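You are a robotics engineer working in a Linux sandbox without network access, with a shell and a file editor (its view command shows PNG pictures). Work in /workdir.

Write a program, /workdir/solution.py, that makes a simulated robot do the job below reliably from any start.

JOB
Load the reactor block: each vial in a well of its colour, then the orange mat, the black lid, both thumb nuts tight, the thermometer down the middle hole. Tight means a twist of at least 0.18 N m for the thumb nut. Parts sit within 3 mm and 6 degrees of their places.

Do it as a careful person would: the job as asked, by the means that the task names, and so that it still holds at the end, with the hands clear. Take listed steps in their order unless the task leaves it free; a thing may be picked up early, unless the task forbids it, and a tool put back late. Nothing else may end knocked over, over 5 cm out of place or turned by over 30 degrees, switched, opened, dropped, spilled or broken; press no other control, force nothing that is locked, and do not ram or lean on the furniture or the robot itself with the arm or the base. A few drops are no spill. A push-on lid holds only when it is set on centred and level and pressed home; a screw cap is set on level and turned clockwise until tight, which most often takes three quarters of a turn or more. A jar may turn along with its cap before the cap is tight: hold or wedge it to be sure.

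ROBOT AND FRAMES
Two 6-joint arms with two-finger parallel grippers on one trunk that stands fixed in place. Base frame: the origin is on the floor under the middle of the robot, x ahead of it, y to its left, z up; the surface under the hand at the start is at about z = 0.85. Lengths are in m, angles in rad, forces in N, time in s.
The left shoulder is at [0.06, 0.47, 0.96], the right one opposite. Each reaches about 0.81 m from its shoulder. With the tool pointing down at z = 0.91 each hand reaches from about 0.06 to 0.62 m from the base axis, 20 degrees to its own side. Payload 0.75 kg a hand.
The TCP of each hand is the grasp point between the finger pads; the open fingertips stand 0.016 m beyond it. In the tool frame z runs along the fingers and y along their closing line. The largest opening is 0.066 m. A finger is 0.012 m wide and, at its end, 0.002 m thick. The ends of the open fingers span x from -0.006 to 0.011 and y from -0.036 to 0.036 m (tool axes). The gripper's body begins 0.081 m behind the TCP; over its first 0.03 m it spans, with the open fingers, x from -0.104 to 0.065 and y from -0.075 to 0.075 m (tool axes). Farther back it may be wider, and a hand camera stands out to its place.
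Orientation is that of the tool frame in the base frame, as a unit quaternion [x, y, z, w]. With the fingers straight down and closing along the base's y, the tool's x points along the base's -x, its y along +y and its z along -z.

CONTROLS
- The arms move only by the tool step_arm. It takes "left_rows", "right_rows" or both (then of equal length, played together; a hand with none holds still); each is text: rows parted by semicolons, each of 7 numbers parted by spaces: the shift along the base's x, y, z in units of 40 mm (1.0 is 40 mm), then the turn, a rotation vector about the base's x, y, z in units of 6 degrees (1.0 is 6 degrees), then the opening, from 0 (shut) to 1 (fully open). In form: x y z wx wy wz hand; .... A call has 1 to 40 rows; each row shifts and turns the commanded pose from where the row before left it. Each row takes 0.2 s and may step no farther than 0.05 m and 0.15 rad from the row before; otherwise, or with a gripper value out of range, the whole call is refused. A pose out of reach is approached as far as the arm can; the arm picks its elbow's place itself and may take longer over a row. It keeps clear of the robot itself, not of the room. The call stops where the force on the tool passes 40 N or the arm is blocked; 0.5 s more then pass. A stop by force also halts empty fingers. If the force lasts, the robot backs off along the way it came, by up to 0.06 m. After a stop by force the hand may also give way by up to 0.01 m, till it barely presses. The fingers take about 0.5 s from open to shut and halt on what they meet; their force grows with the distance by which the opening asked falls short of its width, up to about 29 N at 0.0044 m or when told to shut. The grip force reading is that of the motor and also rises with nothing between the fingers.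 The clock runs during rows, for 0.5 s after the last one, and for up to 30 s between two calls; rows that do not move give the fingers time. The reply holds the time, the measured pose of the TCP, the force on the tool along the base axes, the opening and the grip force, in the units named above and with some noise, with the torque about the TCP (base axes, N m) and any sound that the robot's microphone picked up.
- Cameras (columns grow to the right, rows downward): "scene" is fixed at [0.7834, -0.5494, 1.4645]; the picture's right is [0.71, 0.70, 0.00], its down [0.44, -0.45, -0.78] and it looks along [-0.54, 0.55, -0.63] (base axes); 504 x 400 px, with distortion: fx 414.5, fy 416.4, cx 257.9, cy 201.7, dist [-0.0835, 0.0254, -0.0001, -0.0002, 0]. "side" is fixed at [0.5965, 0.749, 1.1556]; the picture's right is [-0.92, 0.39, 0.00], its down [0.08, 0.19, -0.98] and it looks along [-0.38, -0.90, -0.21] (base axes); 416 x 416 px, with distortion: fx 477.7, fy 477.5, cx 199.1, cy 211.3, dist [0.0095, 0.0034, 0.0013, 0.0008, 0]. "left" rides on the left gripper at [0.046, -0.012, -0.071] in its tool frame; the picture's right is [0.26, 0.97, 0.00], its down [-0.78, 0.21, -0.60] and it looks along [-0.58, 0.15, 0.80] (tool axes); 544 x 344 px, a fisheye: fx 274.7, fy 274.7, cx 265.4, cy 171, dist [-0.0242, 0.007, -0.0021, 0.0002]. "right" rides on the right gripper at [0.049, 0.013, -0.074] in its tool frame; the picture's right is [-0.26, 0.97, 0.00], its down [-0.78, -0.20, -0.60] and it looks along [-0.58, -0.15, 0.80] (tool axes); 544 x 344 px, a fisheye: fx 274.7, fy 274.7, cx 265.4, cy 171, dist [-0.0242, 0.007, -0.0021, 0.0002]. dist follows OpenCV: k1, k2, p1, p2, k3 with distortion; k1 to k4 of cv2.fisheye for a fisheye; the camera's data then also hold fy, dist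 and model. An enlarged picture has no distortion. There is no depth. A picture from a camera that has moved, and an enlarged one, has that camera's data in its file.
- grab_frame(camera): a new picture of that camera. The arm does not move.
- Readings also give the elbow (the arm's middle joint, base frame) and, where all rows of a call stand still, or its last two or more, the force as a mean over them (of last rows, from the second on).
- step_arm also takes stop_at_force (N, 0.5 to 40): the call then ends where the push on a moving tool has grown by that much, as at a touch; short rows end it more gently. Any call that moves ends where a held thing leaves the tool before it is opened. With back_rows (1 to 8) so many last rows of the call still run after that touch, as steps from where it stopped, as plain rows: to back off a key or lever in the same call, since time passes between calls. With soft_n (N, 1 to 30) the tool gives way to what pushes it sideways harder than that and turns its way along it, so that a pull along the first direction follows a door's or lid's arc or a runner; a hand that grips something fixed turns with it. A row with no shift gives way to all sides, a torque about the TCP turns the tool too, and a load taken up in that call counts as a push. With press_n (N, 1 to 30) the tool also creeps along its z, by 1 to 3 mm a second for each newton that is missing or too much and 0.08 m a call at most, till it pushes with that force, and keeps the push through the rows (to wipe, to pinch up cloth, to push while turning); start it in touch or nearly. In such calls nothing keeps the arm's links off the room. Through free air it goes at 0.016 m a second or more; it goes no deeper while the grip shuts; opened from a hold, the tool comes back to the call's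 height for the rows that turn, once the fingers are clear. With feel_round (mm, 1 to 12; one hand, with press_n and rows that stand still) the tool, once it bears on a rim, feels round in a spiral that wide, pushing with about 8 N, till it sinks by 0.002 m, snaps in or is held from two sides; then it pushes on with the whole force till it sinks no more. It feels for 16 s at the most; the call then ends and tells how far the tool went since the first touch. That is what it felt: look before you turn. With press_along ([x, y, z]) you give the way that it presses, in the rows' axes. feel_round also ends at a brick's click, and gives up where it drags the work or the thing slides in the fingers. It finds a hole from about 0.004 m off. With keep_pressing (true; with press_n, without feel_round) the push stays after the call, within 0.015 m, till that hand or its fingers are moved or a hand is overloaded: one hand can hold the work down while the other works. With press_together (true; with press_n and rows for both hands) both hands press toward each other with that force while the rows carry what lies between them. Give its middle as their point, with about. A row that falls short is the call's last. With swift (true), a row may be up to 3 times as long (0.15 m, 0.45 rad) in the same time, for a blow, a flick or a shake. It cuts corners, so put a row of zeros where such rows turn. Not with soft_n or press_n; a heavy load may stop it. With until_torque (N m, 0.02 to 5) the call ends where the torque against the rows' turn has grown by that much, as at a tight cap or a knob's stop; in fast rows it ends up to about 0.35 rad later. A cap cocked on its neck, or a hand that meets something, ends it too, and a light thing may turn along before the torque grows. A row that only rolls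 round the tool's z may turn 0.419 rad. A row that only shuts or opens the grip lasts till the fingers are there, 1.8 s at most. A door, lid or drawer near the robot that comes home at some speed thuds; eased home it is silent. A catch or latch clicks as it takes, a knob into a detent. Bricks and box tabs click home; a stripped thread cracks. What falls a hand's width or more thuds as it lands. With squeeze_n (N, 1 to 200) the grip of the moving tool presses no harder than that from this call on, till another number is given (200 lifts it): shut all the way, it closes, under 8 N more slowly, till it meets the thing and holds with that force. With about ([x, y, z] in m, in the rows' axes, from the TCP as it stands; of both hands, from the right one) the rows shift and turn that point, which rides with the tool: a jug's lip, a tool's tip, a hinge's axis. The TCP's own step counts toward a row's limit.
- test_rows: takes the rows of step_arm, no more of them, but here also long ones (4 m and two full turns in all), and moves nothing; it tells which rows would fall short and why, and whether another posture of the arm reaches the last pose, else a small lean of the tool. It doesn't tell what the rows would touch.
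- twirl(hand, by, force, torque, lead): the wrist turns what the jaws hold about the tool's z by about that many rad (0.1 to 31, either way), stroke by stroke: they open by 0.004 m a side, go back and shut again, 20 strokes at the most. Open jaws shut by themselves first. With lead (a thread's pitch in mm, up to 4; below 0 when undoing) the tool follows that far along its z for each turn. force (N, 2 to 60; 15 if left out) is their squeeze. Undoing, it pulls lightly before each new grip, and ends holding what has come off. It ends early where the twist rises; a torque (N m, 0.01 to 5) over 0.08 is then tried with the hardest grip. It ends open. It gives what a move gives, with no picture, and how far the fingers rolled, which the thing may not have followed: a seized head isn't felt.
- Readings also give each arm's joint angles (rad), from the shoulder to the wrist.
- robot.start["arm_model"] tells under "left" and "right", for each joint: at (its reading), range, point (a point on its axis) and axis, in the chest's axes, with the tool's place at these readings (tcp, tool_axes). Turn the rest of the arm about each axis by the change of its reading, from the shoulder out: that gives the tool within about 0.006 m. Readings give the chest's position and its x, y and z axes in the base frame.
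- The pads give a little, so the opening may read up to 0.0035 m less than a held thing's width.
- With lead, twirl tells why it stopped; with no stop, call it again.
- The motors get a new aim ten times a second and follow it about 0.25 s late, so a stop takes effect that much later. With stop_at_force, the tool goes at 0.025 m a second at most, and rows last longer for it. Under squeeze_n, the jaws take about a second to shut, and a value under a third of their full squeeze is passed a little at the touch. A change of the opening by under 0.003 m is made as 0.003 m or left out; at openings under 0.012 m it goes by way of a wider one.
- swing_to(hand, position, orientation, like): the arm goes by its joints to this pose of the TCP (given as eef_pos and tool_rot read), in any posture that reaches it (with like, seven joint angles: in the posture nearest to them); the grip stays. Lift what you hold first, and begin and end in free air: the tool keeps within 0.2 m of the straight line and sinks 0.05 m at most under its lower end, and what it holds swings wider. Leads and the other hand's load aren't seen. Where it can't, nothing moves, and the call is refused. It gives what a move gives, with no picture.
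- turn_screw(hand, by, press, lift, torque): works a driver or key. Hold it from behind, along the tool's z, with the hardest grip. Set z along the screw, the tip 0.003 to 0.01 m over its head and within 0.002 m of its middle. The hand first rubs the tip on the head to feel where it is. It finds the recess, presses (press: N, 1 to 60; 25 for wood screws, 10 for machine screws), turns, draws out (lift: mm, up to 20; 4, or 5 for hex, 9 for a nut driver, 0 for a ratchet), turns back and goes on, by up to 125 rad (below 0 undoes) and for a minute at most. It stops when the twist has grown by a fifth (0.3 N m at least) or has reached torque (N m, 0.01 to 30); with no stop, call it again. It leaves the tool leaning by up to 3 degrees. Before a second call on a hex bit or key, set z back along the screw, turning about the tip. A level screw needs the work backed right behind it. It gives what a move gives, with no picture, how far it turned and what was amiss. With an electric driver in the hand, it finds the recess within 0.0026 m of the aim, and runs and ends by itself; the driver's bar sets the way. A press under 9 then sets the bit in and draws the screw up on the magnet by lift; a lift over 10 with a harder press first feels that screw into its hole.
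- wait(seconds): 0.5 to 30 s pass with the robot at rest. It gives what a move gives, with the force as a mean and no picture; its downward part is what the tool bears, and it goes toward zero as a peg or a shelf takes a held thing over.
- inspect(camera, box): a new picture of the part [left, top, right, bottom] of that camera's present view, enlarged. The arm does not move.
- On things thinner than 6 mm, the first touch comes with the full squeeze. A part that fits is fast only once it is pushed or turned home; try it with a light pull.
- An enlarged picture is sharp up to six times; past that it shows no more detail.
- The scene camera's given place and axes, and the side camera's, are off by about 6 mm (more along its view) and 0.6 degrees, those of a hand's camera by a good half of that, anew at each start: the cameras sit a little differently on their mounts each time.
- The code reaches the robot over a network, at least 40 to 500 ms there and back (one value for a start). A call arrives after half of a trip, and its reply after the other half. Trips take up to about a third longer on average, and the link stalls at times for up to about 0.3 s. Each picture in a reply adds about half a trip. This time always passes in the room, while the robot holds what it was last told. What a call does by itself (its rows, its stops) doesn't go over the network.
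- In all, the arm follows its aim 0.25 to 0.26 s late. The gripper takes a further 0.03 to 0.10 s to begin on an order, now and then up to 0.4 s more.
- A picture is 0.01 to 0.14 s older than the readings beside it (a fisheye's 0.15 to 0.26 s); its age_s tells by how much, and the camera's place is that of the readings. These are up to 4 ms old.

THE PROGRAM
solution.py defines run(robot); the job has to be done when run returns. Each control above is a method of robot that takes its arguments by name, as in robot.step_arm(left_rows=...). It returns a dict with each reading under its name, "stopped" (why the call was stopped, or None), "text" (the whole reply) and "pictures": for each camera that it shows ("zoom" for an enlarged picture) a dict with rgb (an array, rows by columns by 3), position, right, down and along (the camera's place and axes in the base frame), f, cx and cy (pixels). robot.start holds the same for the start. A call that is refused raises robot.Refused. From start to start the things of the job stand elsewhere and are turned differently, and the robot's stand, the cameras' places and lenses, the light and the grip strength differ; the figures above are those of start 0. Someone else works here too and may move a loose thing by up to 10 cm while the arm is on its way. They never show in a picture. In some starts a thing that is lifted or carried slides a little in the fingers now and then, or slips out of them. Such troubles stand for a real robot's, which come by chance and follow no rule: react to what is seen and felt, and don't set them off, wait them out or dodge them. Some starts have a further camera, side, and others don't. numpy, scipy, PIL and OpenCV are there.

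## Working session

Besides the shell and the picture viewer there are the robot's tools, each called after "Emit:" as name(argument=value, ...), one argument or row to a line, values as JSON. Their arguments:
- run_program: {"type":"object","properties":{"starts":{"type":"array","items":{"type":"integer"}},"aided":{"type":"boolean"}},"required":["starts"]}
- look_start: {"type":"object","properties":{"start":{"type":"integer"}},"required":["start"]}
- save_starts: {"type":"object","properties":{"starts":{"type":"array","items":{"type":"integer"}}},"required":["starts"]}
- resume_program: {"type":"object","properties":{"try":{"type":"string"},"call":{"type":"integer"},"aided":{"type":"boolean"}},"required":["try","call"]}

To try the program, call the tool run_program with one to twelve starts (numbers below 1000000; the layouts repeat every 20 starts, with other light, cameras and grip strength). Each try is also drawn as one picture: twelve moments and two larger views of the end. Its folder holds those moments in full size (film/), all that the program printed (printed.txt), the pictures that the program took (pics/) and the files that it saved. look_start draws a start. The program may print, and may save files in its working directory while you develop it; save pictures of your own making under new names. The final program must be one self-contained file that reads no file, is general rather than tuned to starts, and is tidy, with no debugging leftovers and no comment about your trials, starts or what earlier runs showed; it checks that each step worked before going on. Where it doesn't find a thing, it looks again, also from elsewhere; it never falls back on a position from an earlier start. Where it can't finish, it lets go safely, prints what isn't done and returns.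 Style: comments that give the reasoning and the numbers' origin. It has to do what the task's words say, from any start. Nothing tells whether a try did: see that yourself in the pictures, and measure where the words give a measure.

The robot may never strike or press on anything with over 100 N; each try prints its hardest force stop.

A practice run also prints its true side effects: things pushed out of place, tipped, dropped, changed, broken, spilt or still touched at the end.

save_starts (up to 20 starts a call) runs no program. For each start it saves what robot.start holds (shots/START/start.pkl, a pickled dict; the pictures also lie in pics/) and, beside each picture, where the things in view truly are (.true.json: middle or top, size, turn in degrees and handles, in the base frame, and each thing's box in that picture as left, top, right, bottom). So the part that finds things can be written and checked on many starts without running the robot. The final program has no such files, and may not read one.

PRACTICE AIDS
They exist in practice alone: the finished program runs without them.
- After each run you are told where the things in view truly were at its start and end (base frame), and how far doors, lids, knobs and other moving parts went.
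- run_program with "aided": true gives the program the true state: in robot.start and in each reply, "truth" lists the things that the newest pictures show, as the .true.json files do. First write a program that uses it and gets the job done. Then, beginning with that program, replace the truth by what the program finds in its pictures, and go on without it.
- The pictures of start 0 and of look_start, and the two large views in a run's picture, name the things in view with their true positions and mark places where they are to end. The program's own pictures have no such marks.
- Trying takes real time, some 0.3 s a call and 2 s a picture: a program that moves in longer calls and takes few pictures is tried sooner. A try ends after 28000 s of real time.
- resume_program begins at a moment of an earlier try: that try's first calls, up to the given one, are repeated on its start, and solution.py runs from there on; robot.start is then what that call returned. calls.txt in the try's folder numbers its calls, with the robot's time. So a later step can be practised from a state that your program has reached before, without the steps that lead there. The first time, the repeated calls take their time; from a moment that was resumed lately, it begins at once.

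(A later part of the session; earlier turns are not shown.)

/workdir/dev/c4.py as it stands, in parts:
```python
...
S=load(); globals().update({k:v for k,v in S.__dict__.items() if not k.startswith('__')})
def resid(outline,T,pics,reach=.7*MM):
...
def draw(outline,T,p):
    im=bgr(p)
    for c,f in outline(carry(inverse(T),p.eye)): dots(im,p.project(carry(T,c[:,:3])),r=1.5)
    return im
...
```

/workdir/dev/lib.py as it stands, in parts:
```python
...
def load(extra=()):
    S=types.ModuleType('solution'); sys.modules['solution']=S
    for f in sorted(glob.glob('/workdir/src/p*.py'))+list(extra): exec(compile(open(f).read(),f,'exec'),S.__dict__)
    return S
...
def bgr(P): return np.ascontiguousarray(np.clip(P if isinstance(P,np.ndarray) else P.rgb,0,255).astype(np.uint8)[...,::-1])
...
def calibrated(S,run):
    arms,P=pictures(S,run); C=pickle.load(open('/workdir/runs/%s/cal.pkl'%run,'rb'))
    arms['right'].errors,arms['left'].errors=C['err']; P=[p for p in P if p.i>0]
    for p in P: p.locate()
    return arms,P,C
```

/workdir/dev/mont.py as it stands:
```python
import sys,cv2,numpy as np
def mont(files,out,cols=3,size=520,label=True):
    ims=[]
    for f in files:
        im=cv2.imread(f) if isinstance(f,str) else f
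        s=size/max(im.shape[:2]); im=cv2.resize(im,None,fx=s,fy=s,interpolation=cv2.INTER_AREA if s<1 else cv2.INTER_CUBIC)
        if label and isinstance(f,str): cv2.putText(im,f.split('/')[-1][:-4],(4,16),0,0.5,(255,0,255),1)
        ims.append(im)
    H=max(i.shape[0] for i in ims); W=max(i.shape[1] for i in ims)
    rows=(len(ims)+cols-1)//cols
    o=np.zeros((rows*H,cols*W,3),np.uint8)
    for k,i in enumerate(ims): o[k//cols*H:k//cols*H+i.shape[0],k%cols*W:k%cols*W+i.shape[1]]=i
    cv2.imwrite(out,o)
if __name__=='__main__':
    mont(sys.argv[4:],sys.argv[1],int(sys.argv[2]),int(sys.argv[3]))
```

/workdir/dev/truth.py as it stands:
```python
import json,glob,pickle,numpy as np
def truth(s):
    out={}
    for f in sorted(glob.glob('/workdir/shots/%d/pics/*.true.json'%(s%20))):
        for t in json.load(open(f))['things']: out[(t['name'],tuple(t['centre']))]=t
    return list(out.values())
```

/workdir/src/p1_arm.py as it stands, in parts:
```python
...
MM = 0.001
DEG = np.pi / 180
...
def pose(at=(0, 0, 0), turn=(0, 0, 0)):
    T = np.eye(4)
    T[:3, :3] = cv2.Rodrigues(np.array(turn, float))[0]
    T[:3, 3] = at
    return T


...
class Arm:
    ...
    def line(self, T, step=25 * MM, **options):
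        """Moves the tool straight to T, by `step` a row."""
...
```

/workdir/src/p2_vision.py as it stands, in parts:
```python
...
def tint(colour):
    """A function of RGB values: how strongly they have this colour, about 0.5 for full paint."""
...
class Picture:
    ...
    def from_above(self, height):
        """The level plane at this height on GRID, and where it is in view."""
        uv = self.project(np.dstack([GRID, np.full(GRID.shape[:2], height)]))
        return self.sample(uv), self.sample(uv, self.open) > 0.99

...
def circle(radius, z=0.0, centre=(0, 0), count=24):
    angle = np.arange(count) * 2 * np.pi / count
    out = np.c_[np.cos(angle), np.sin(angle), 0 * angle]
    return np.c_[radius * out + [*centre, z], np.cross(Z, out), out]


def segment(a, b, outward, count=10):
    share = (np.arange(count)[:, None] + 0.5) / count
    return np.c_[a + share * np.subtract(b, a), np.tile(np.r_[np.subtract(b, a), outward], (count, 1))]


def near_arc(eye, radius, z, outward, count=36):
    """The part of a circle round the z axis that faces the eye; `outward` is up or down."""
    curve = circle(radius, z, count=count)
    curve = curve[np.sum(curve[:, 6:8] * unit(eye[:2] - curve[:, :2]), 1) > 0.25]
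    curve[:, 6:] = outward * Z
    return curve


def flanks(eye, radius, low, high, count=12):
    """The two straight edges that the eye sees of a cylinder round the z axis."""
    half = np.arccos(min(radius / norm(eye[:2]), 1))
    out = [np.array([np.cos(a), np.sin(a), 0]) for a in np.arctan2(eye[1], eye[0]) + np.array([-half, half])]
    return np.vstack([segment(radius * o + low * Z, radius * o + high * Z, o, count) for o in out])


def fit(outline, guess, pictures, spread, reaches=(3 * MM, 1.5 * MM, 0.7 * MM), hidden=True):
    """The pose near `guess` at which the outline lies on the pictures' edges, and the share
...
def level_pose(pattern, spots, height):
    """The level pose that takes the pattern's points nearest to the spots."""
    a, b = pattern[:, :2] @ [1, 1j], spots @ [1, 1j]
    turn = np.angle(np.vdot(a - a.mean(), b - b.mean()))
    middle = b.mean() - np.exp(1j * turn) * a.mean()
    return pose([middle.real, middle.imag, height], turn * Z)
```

View /workdir/v/a.png

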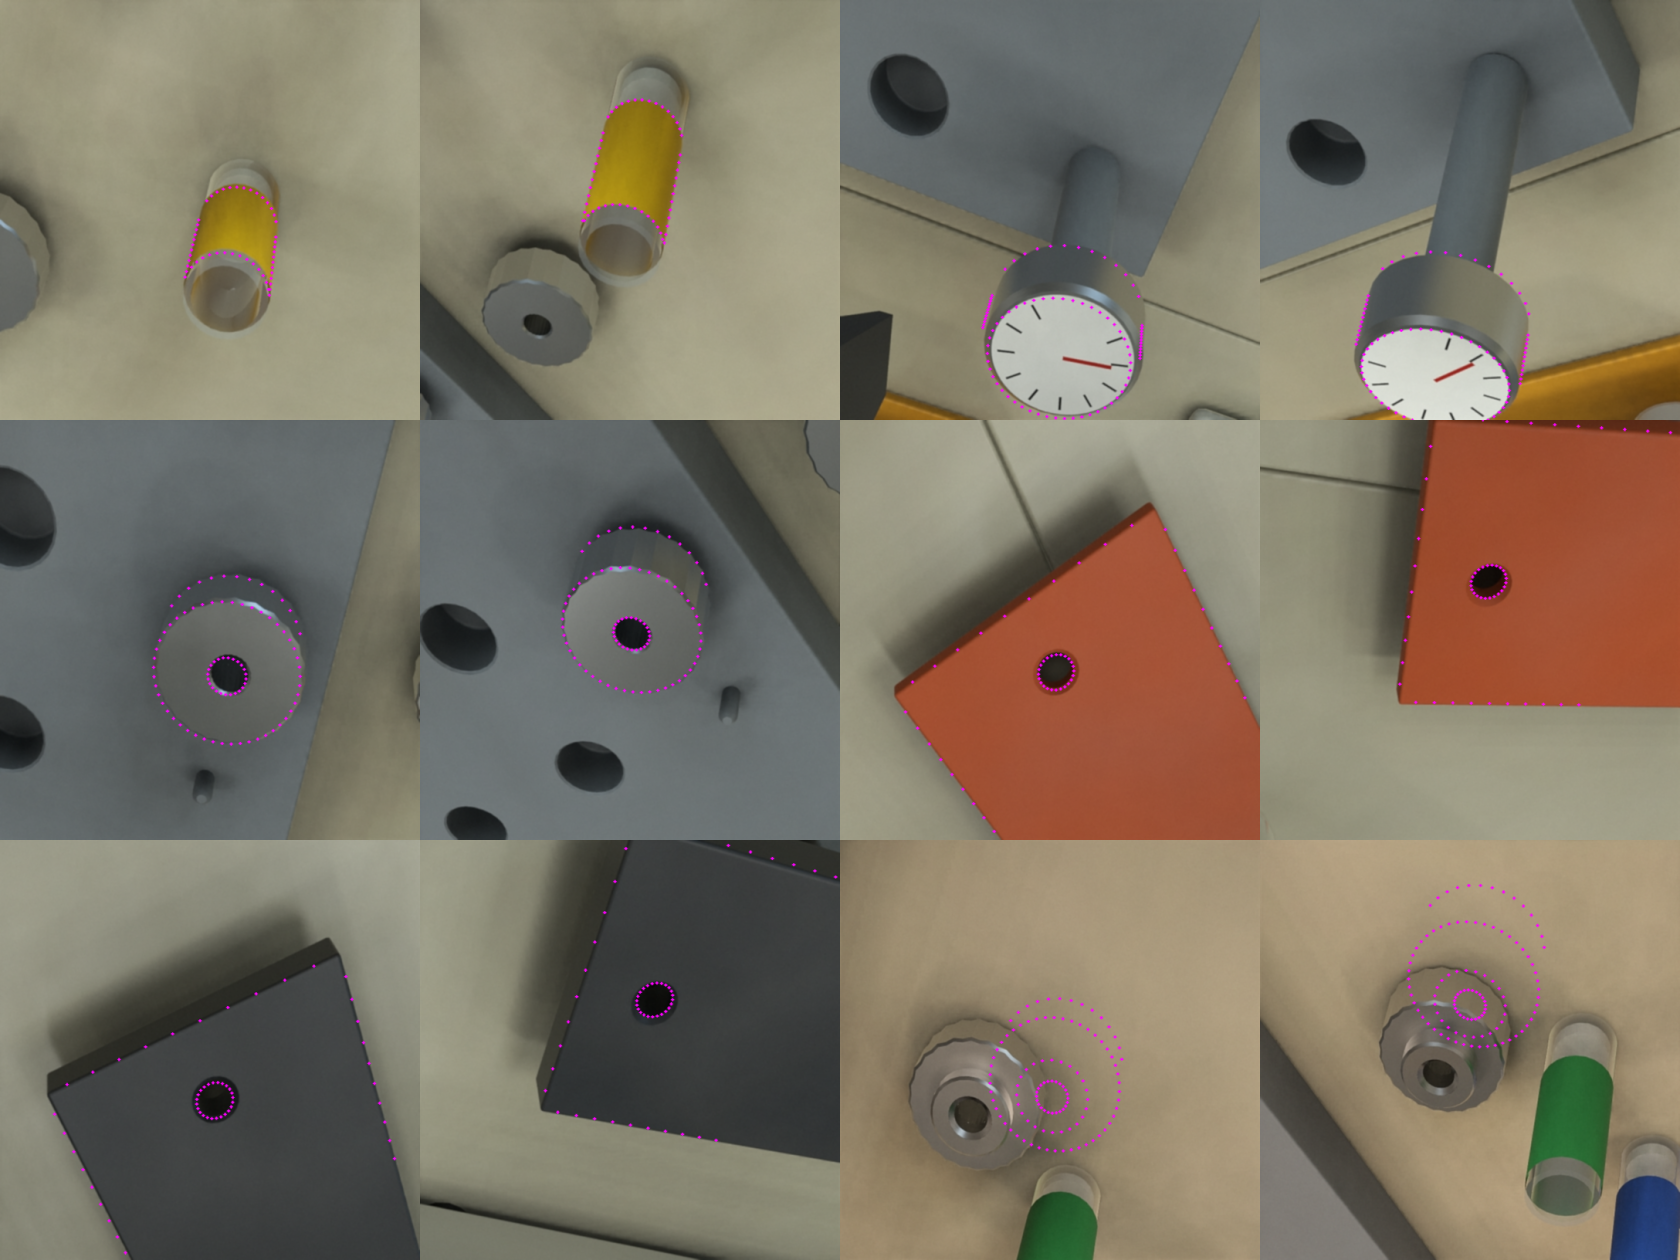

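```bash
cd /workdir && cat >> dev/lib.py <<'E'
def to_cal(S,C):
    T={t['name']:np.array(t['centre']) for t in C['truth']}
    return S.level_pose(np.array([T['reactor block'],T['thermometer']-[.084,.063,0]]),np.array([C['G'][0][:2,3],C['G'][1][:2,3]]),0)
E
cat > dev/c5.py <<'E'
from c4 import *
M=MM
mods={
'vial0':(lambda d,col:lambda e:[(flanks(e,d[0]*M,16*M,40*M),tint(col)),(near_arc(e,d[0]*M,d[1]*M,-1),tint(col)),(near_arc(e,d[0]*M,d[2]*M,1),tint(col))],[7.6,14,41.5],[0,-1,0]),
'nut0':(lambda d,col:lambda e:[(circle(d[0]*M,16*M),darkness),(circle(d[1]*M,16*M,count=48),None),(near_arc(e,d[1]*M,d[2]*M,-1),None)],[3.3,13,5],[1,0,-1]),
'nut180':(lambda d,col:lambda e:[(circle(d[0]*M,0),darkness),(circle(d[1]*M,0),None),(circle(d[2]*M,5*M,count=48),None),(near_arc(e,d[2]*M,d[3]*M,1),None)],[3,6.7,13,16],[1,1,0,1]),
'thermometer0':(lambda d,col:lambda e:[(circle(d[0]*M,69*M,count=48),light),(flanks(e,d[1]*M,57*M,66*M),None),(near_arc(e,d[1]*M,d[2]*M,-1),None)],[12,13.5,55],[1,0,-1]),
'mat0':(lambda d,col:lambda e:[(circle(d[0]*M,5*M,(89*M,0)),darkness),(np.vstack([segment([70*M,s*d[1]*M,5*M],[102*M,s*d[1]*M,5*M],[0,s,0]) for s in(-1,1)]),None),(segment([d[2]*M,-27*M,5*M],[d[2]*M,27*M,5*M],[1,0,0]),None)],[3.5,29,104],[1,0,1]),
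'lid0':(lambda d,col:lambda e:[(circle(d[0]*M,10*M,(89*M,0)),darkness),(np.vstack([segment([70*M,s*d[1]*M,10*M],[102*M,s*d[1]*M,10*M],[0,s,0]) for s in(-1,1)]),None),(segment([d[2]*M,-27*M,10*M],[d[2]*M,27*M,10*M],[1,0,0]),None)],[3.5,29,104],[1,0,1])}
data={}
for n in (20,24,25,33,34,37,38,39,26):
    arms,P,C=calibrated(S,'010_start%d'%n); D={p.i:p for p in P}; W=to_cal(S,C); print(n,W[:2,3]*1000,round(W[1,0]/DEG,2),end='; ')
    for i,t in C['notes']:
        nm=t['name']; c=np.array(t['centre']); yaw=t['yaw']*DEG
        if t['tilt'] not in (0,180) or 'block' in nm: continue
        T=W@pose(c,yaw*Z)@pose(turn=t['tilt']*DEG*X)@pose([0,0,-t['size'][2]/2]); T[2,3]+=.0005*(round(t['size'][2]*1000)%2)
        data.setdefault(nm.split()[-1]+str(t['tilt']),[]).append((T,D[i],nm.split()[0]))
print(); out=[]
for k,(mk,d,free) in mods.items():
    d=np.array(d,float)
    for it in range(4):
        R=[];Sh=[];Su=[];ims=[]
        for T,p,col in data[k]:
            o=mk(d,col); F,s=fit(o,T,[p],[3*M,3*M,5*M,.3*DEG,.3*DEG,2*DEG]); R.append(resid(o,F,[p],.7*M)); Sh.append((F-T)[:3,3]*1000); Su.append(s); ims.append((o,F,p))
        d+=np.nanmedian(R,0)*free*1.3
    print(k,len(R),'dims',d,'res',np.nanmedian(R,0),'shift',np.median(Sh,0),'sd',1.48*np.median(abs(Sh-np.median(Sh,0)),0),'sup',np.percentile(Su,[0,20,50]))
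    out+=[draw(*ims[j]) for j in (np.argmin(Su),np.argsort(Su)[len(Su)//2])]
mont(out,'/workdir/v/a.png',4,420)
E
cd dev && python3 c5.py
```

```text
20 [-1.    0.81] 0.1; 24 [ 0.22 -0.62] 0.03; 25 [ 7.39 -2.3 ] -1.74; 33 [ 5.11 -1.53] 0.02; 34 [ 1.8  -0.44] 0.4; 37 [-4.61  1.83] -0.23; 38 [3.69 0.25] 0.07; 39 [ 6.63 -1.32] -0.48; 26 [1.62 1.4 ] -0.1; 
vial0 51 dims [ 7.6  13.82 41.5 ] res [-0.    0.02  0.03] shift [-0.28  0.6   2.26] sd [0.76 0.63 0.95] sup [0.94 0.96 1.  ]
nut0 45 dims [ 3.32 13.    4.8 ] res [-0.    0.    0.02] shift [0.35 0.16 0.46] sd [0.6  0.78 0.89] sup [0.66 0.71 0.75]
nut180 6 dims [ 3.26  7.68 13.   15.32] res [0.   0.03 0.02 0.  ] shift [-1.44  1.26  2.23] sd [0.33 1.17 2.14] sup [0.59 0.61 0.77]
thermometer0 27 dims [12.1  13.5  55.54] res [ 0. -0.  0.] shift [0.5  0.1  1.06] sd [0.56 0.9  0.67] sup [0.51 0.6  0.95]
mat0 27 dims [  3.48  29.   103.71] res [-0.    0.01 -0.02] shift [-0.28  0.11  0.04] sd [0.8  0.32 0.92] sup [0.74 0.91 0.96]
lid0 27 dims [  3.36  29.   103.77] res [-0.04  0.02 -0.04] shift [-0.38  0.33 -0.92] sd [0.58 0.78 0.77] sup [0.58 0.77 0.81]
```

View /workdir/v/a.png

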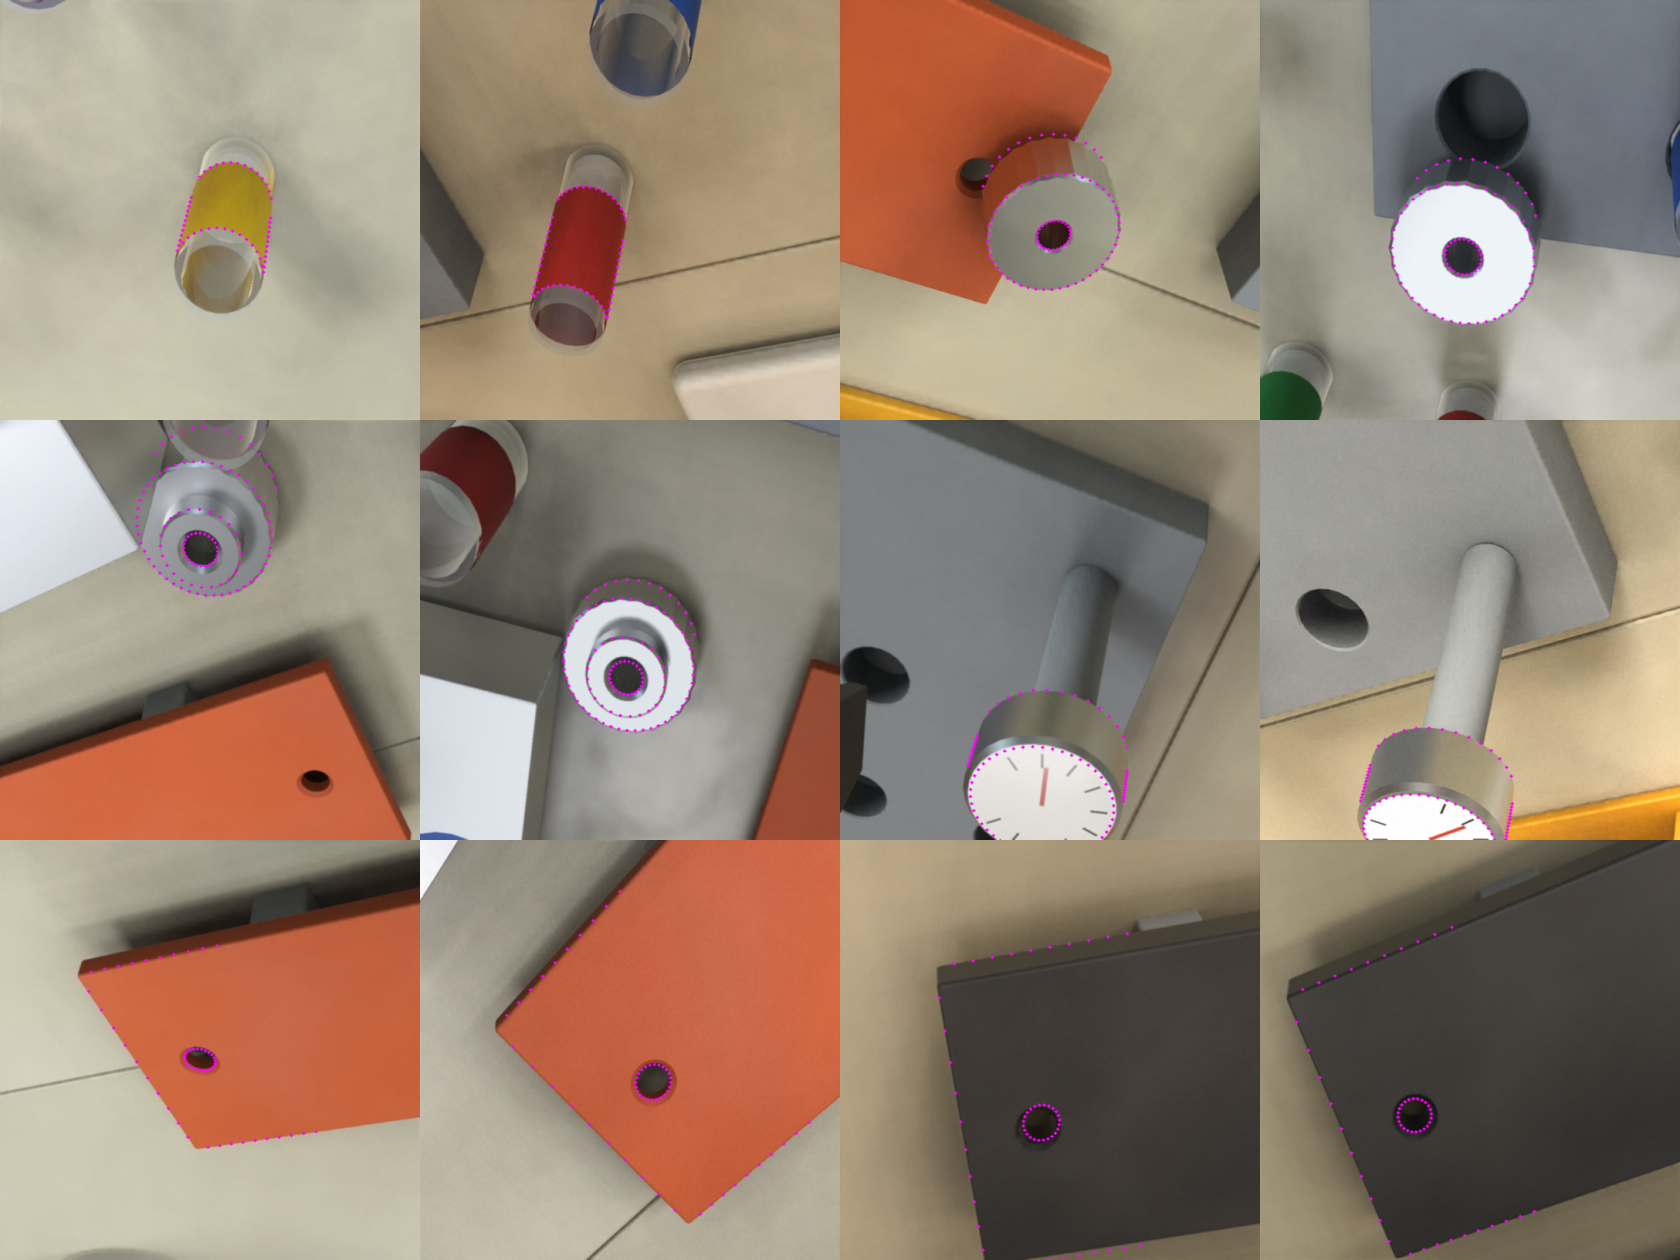

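```bash
cd /workdir
cat > dev/c6.py <<'E'
from lib import *
S=load(); ims=[]
S.GRID=np.stack(np.meshgrid(np.arange(.17,.80,.001),np.arange(-.45,.47,.001),indexing='ij'),-1)
for n in (38,24,34,33,37,39):
    arms,P,C=calibrated(S,'010_start%d'%n); A=[]
    for p in P:
        if p.lens is None: continue
        rgb,seen=p.from_above(.85); rgb[~seen]=np.nan; A.append(rgb)
    im=bgr(np.nan_to_num(np.nanmedian(A,0)))[::-1,::-1].copy()
    for x in (.3,.4,.5,.6,.7): cv2.line(im,(0,int(800-1000*x)),(20,int(800-1000*x)),(255,0,255),2); cv2.putText(im,str(x),(22,int(805-1000*x)),0,.6,(255,0,255),2)
    ims.append(im)
mont(ims,'/workdir/v/a.png',2,800)
E
cd dev && python3 c6.py 2>&1 | grep -v -i warn | tail -3
```

```text
  im=bgr(np.nan_to_num(np.nanmedian(A,0)))[::-1,::-1].copy()
```

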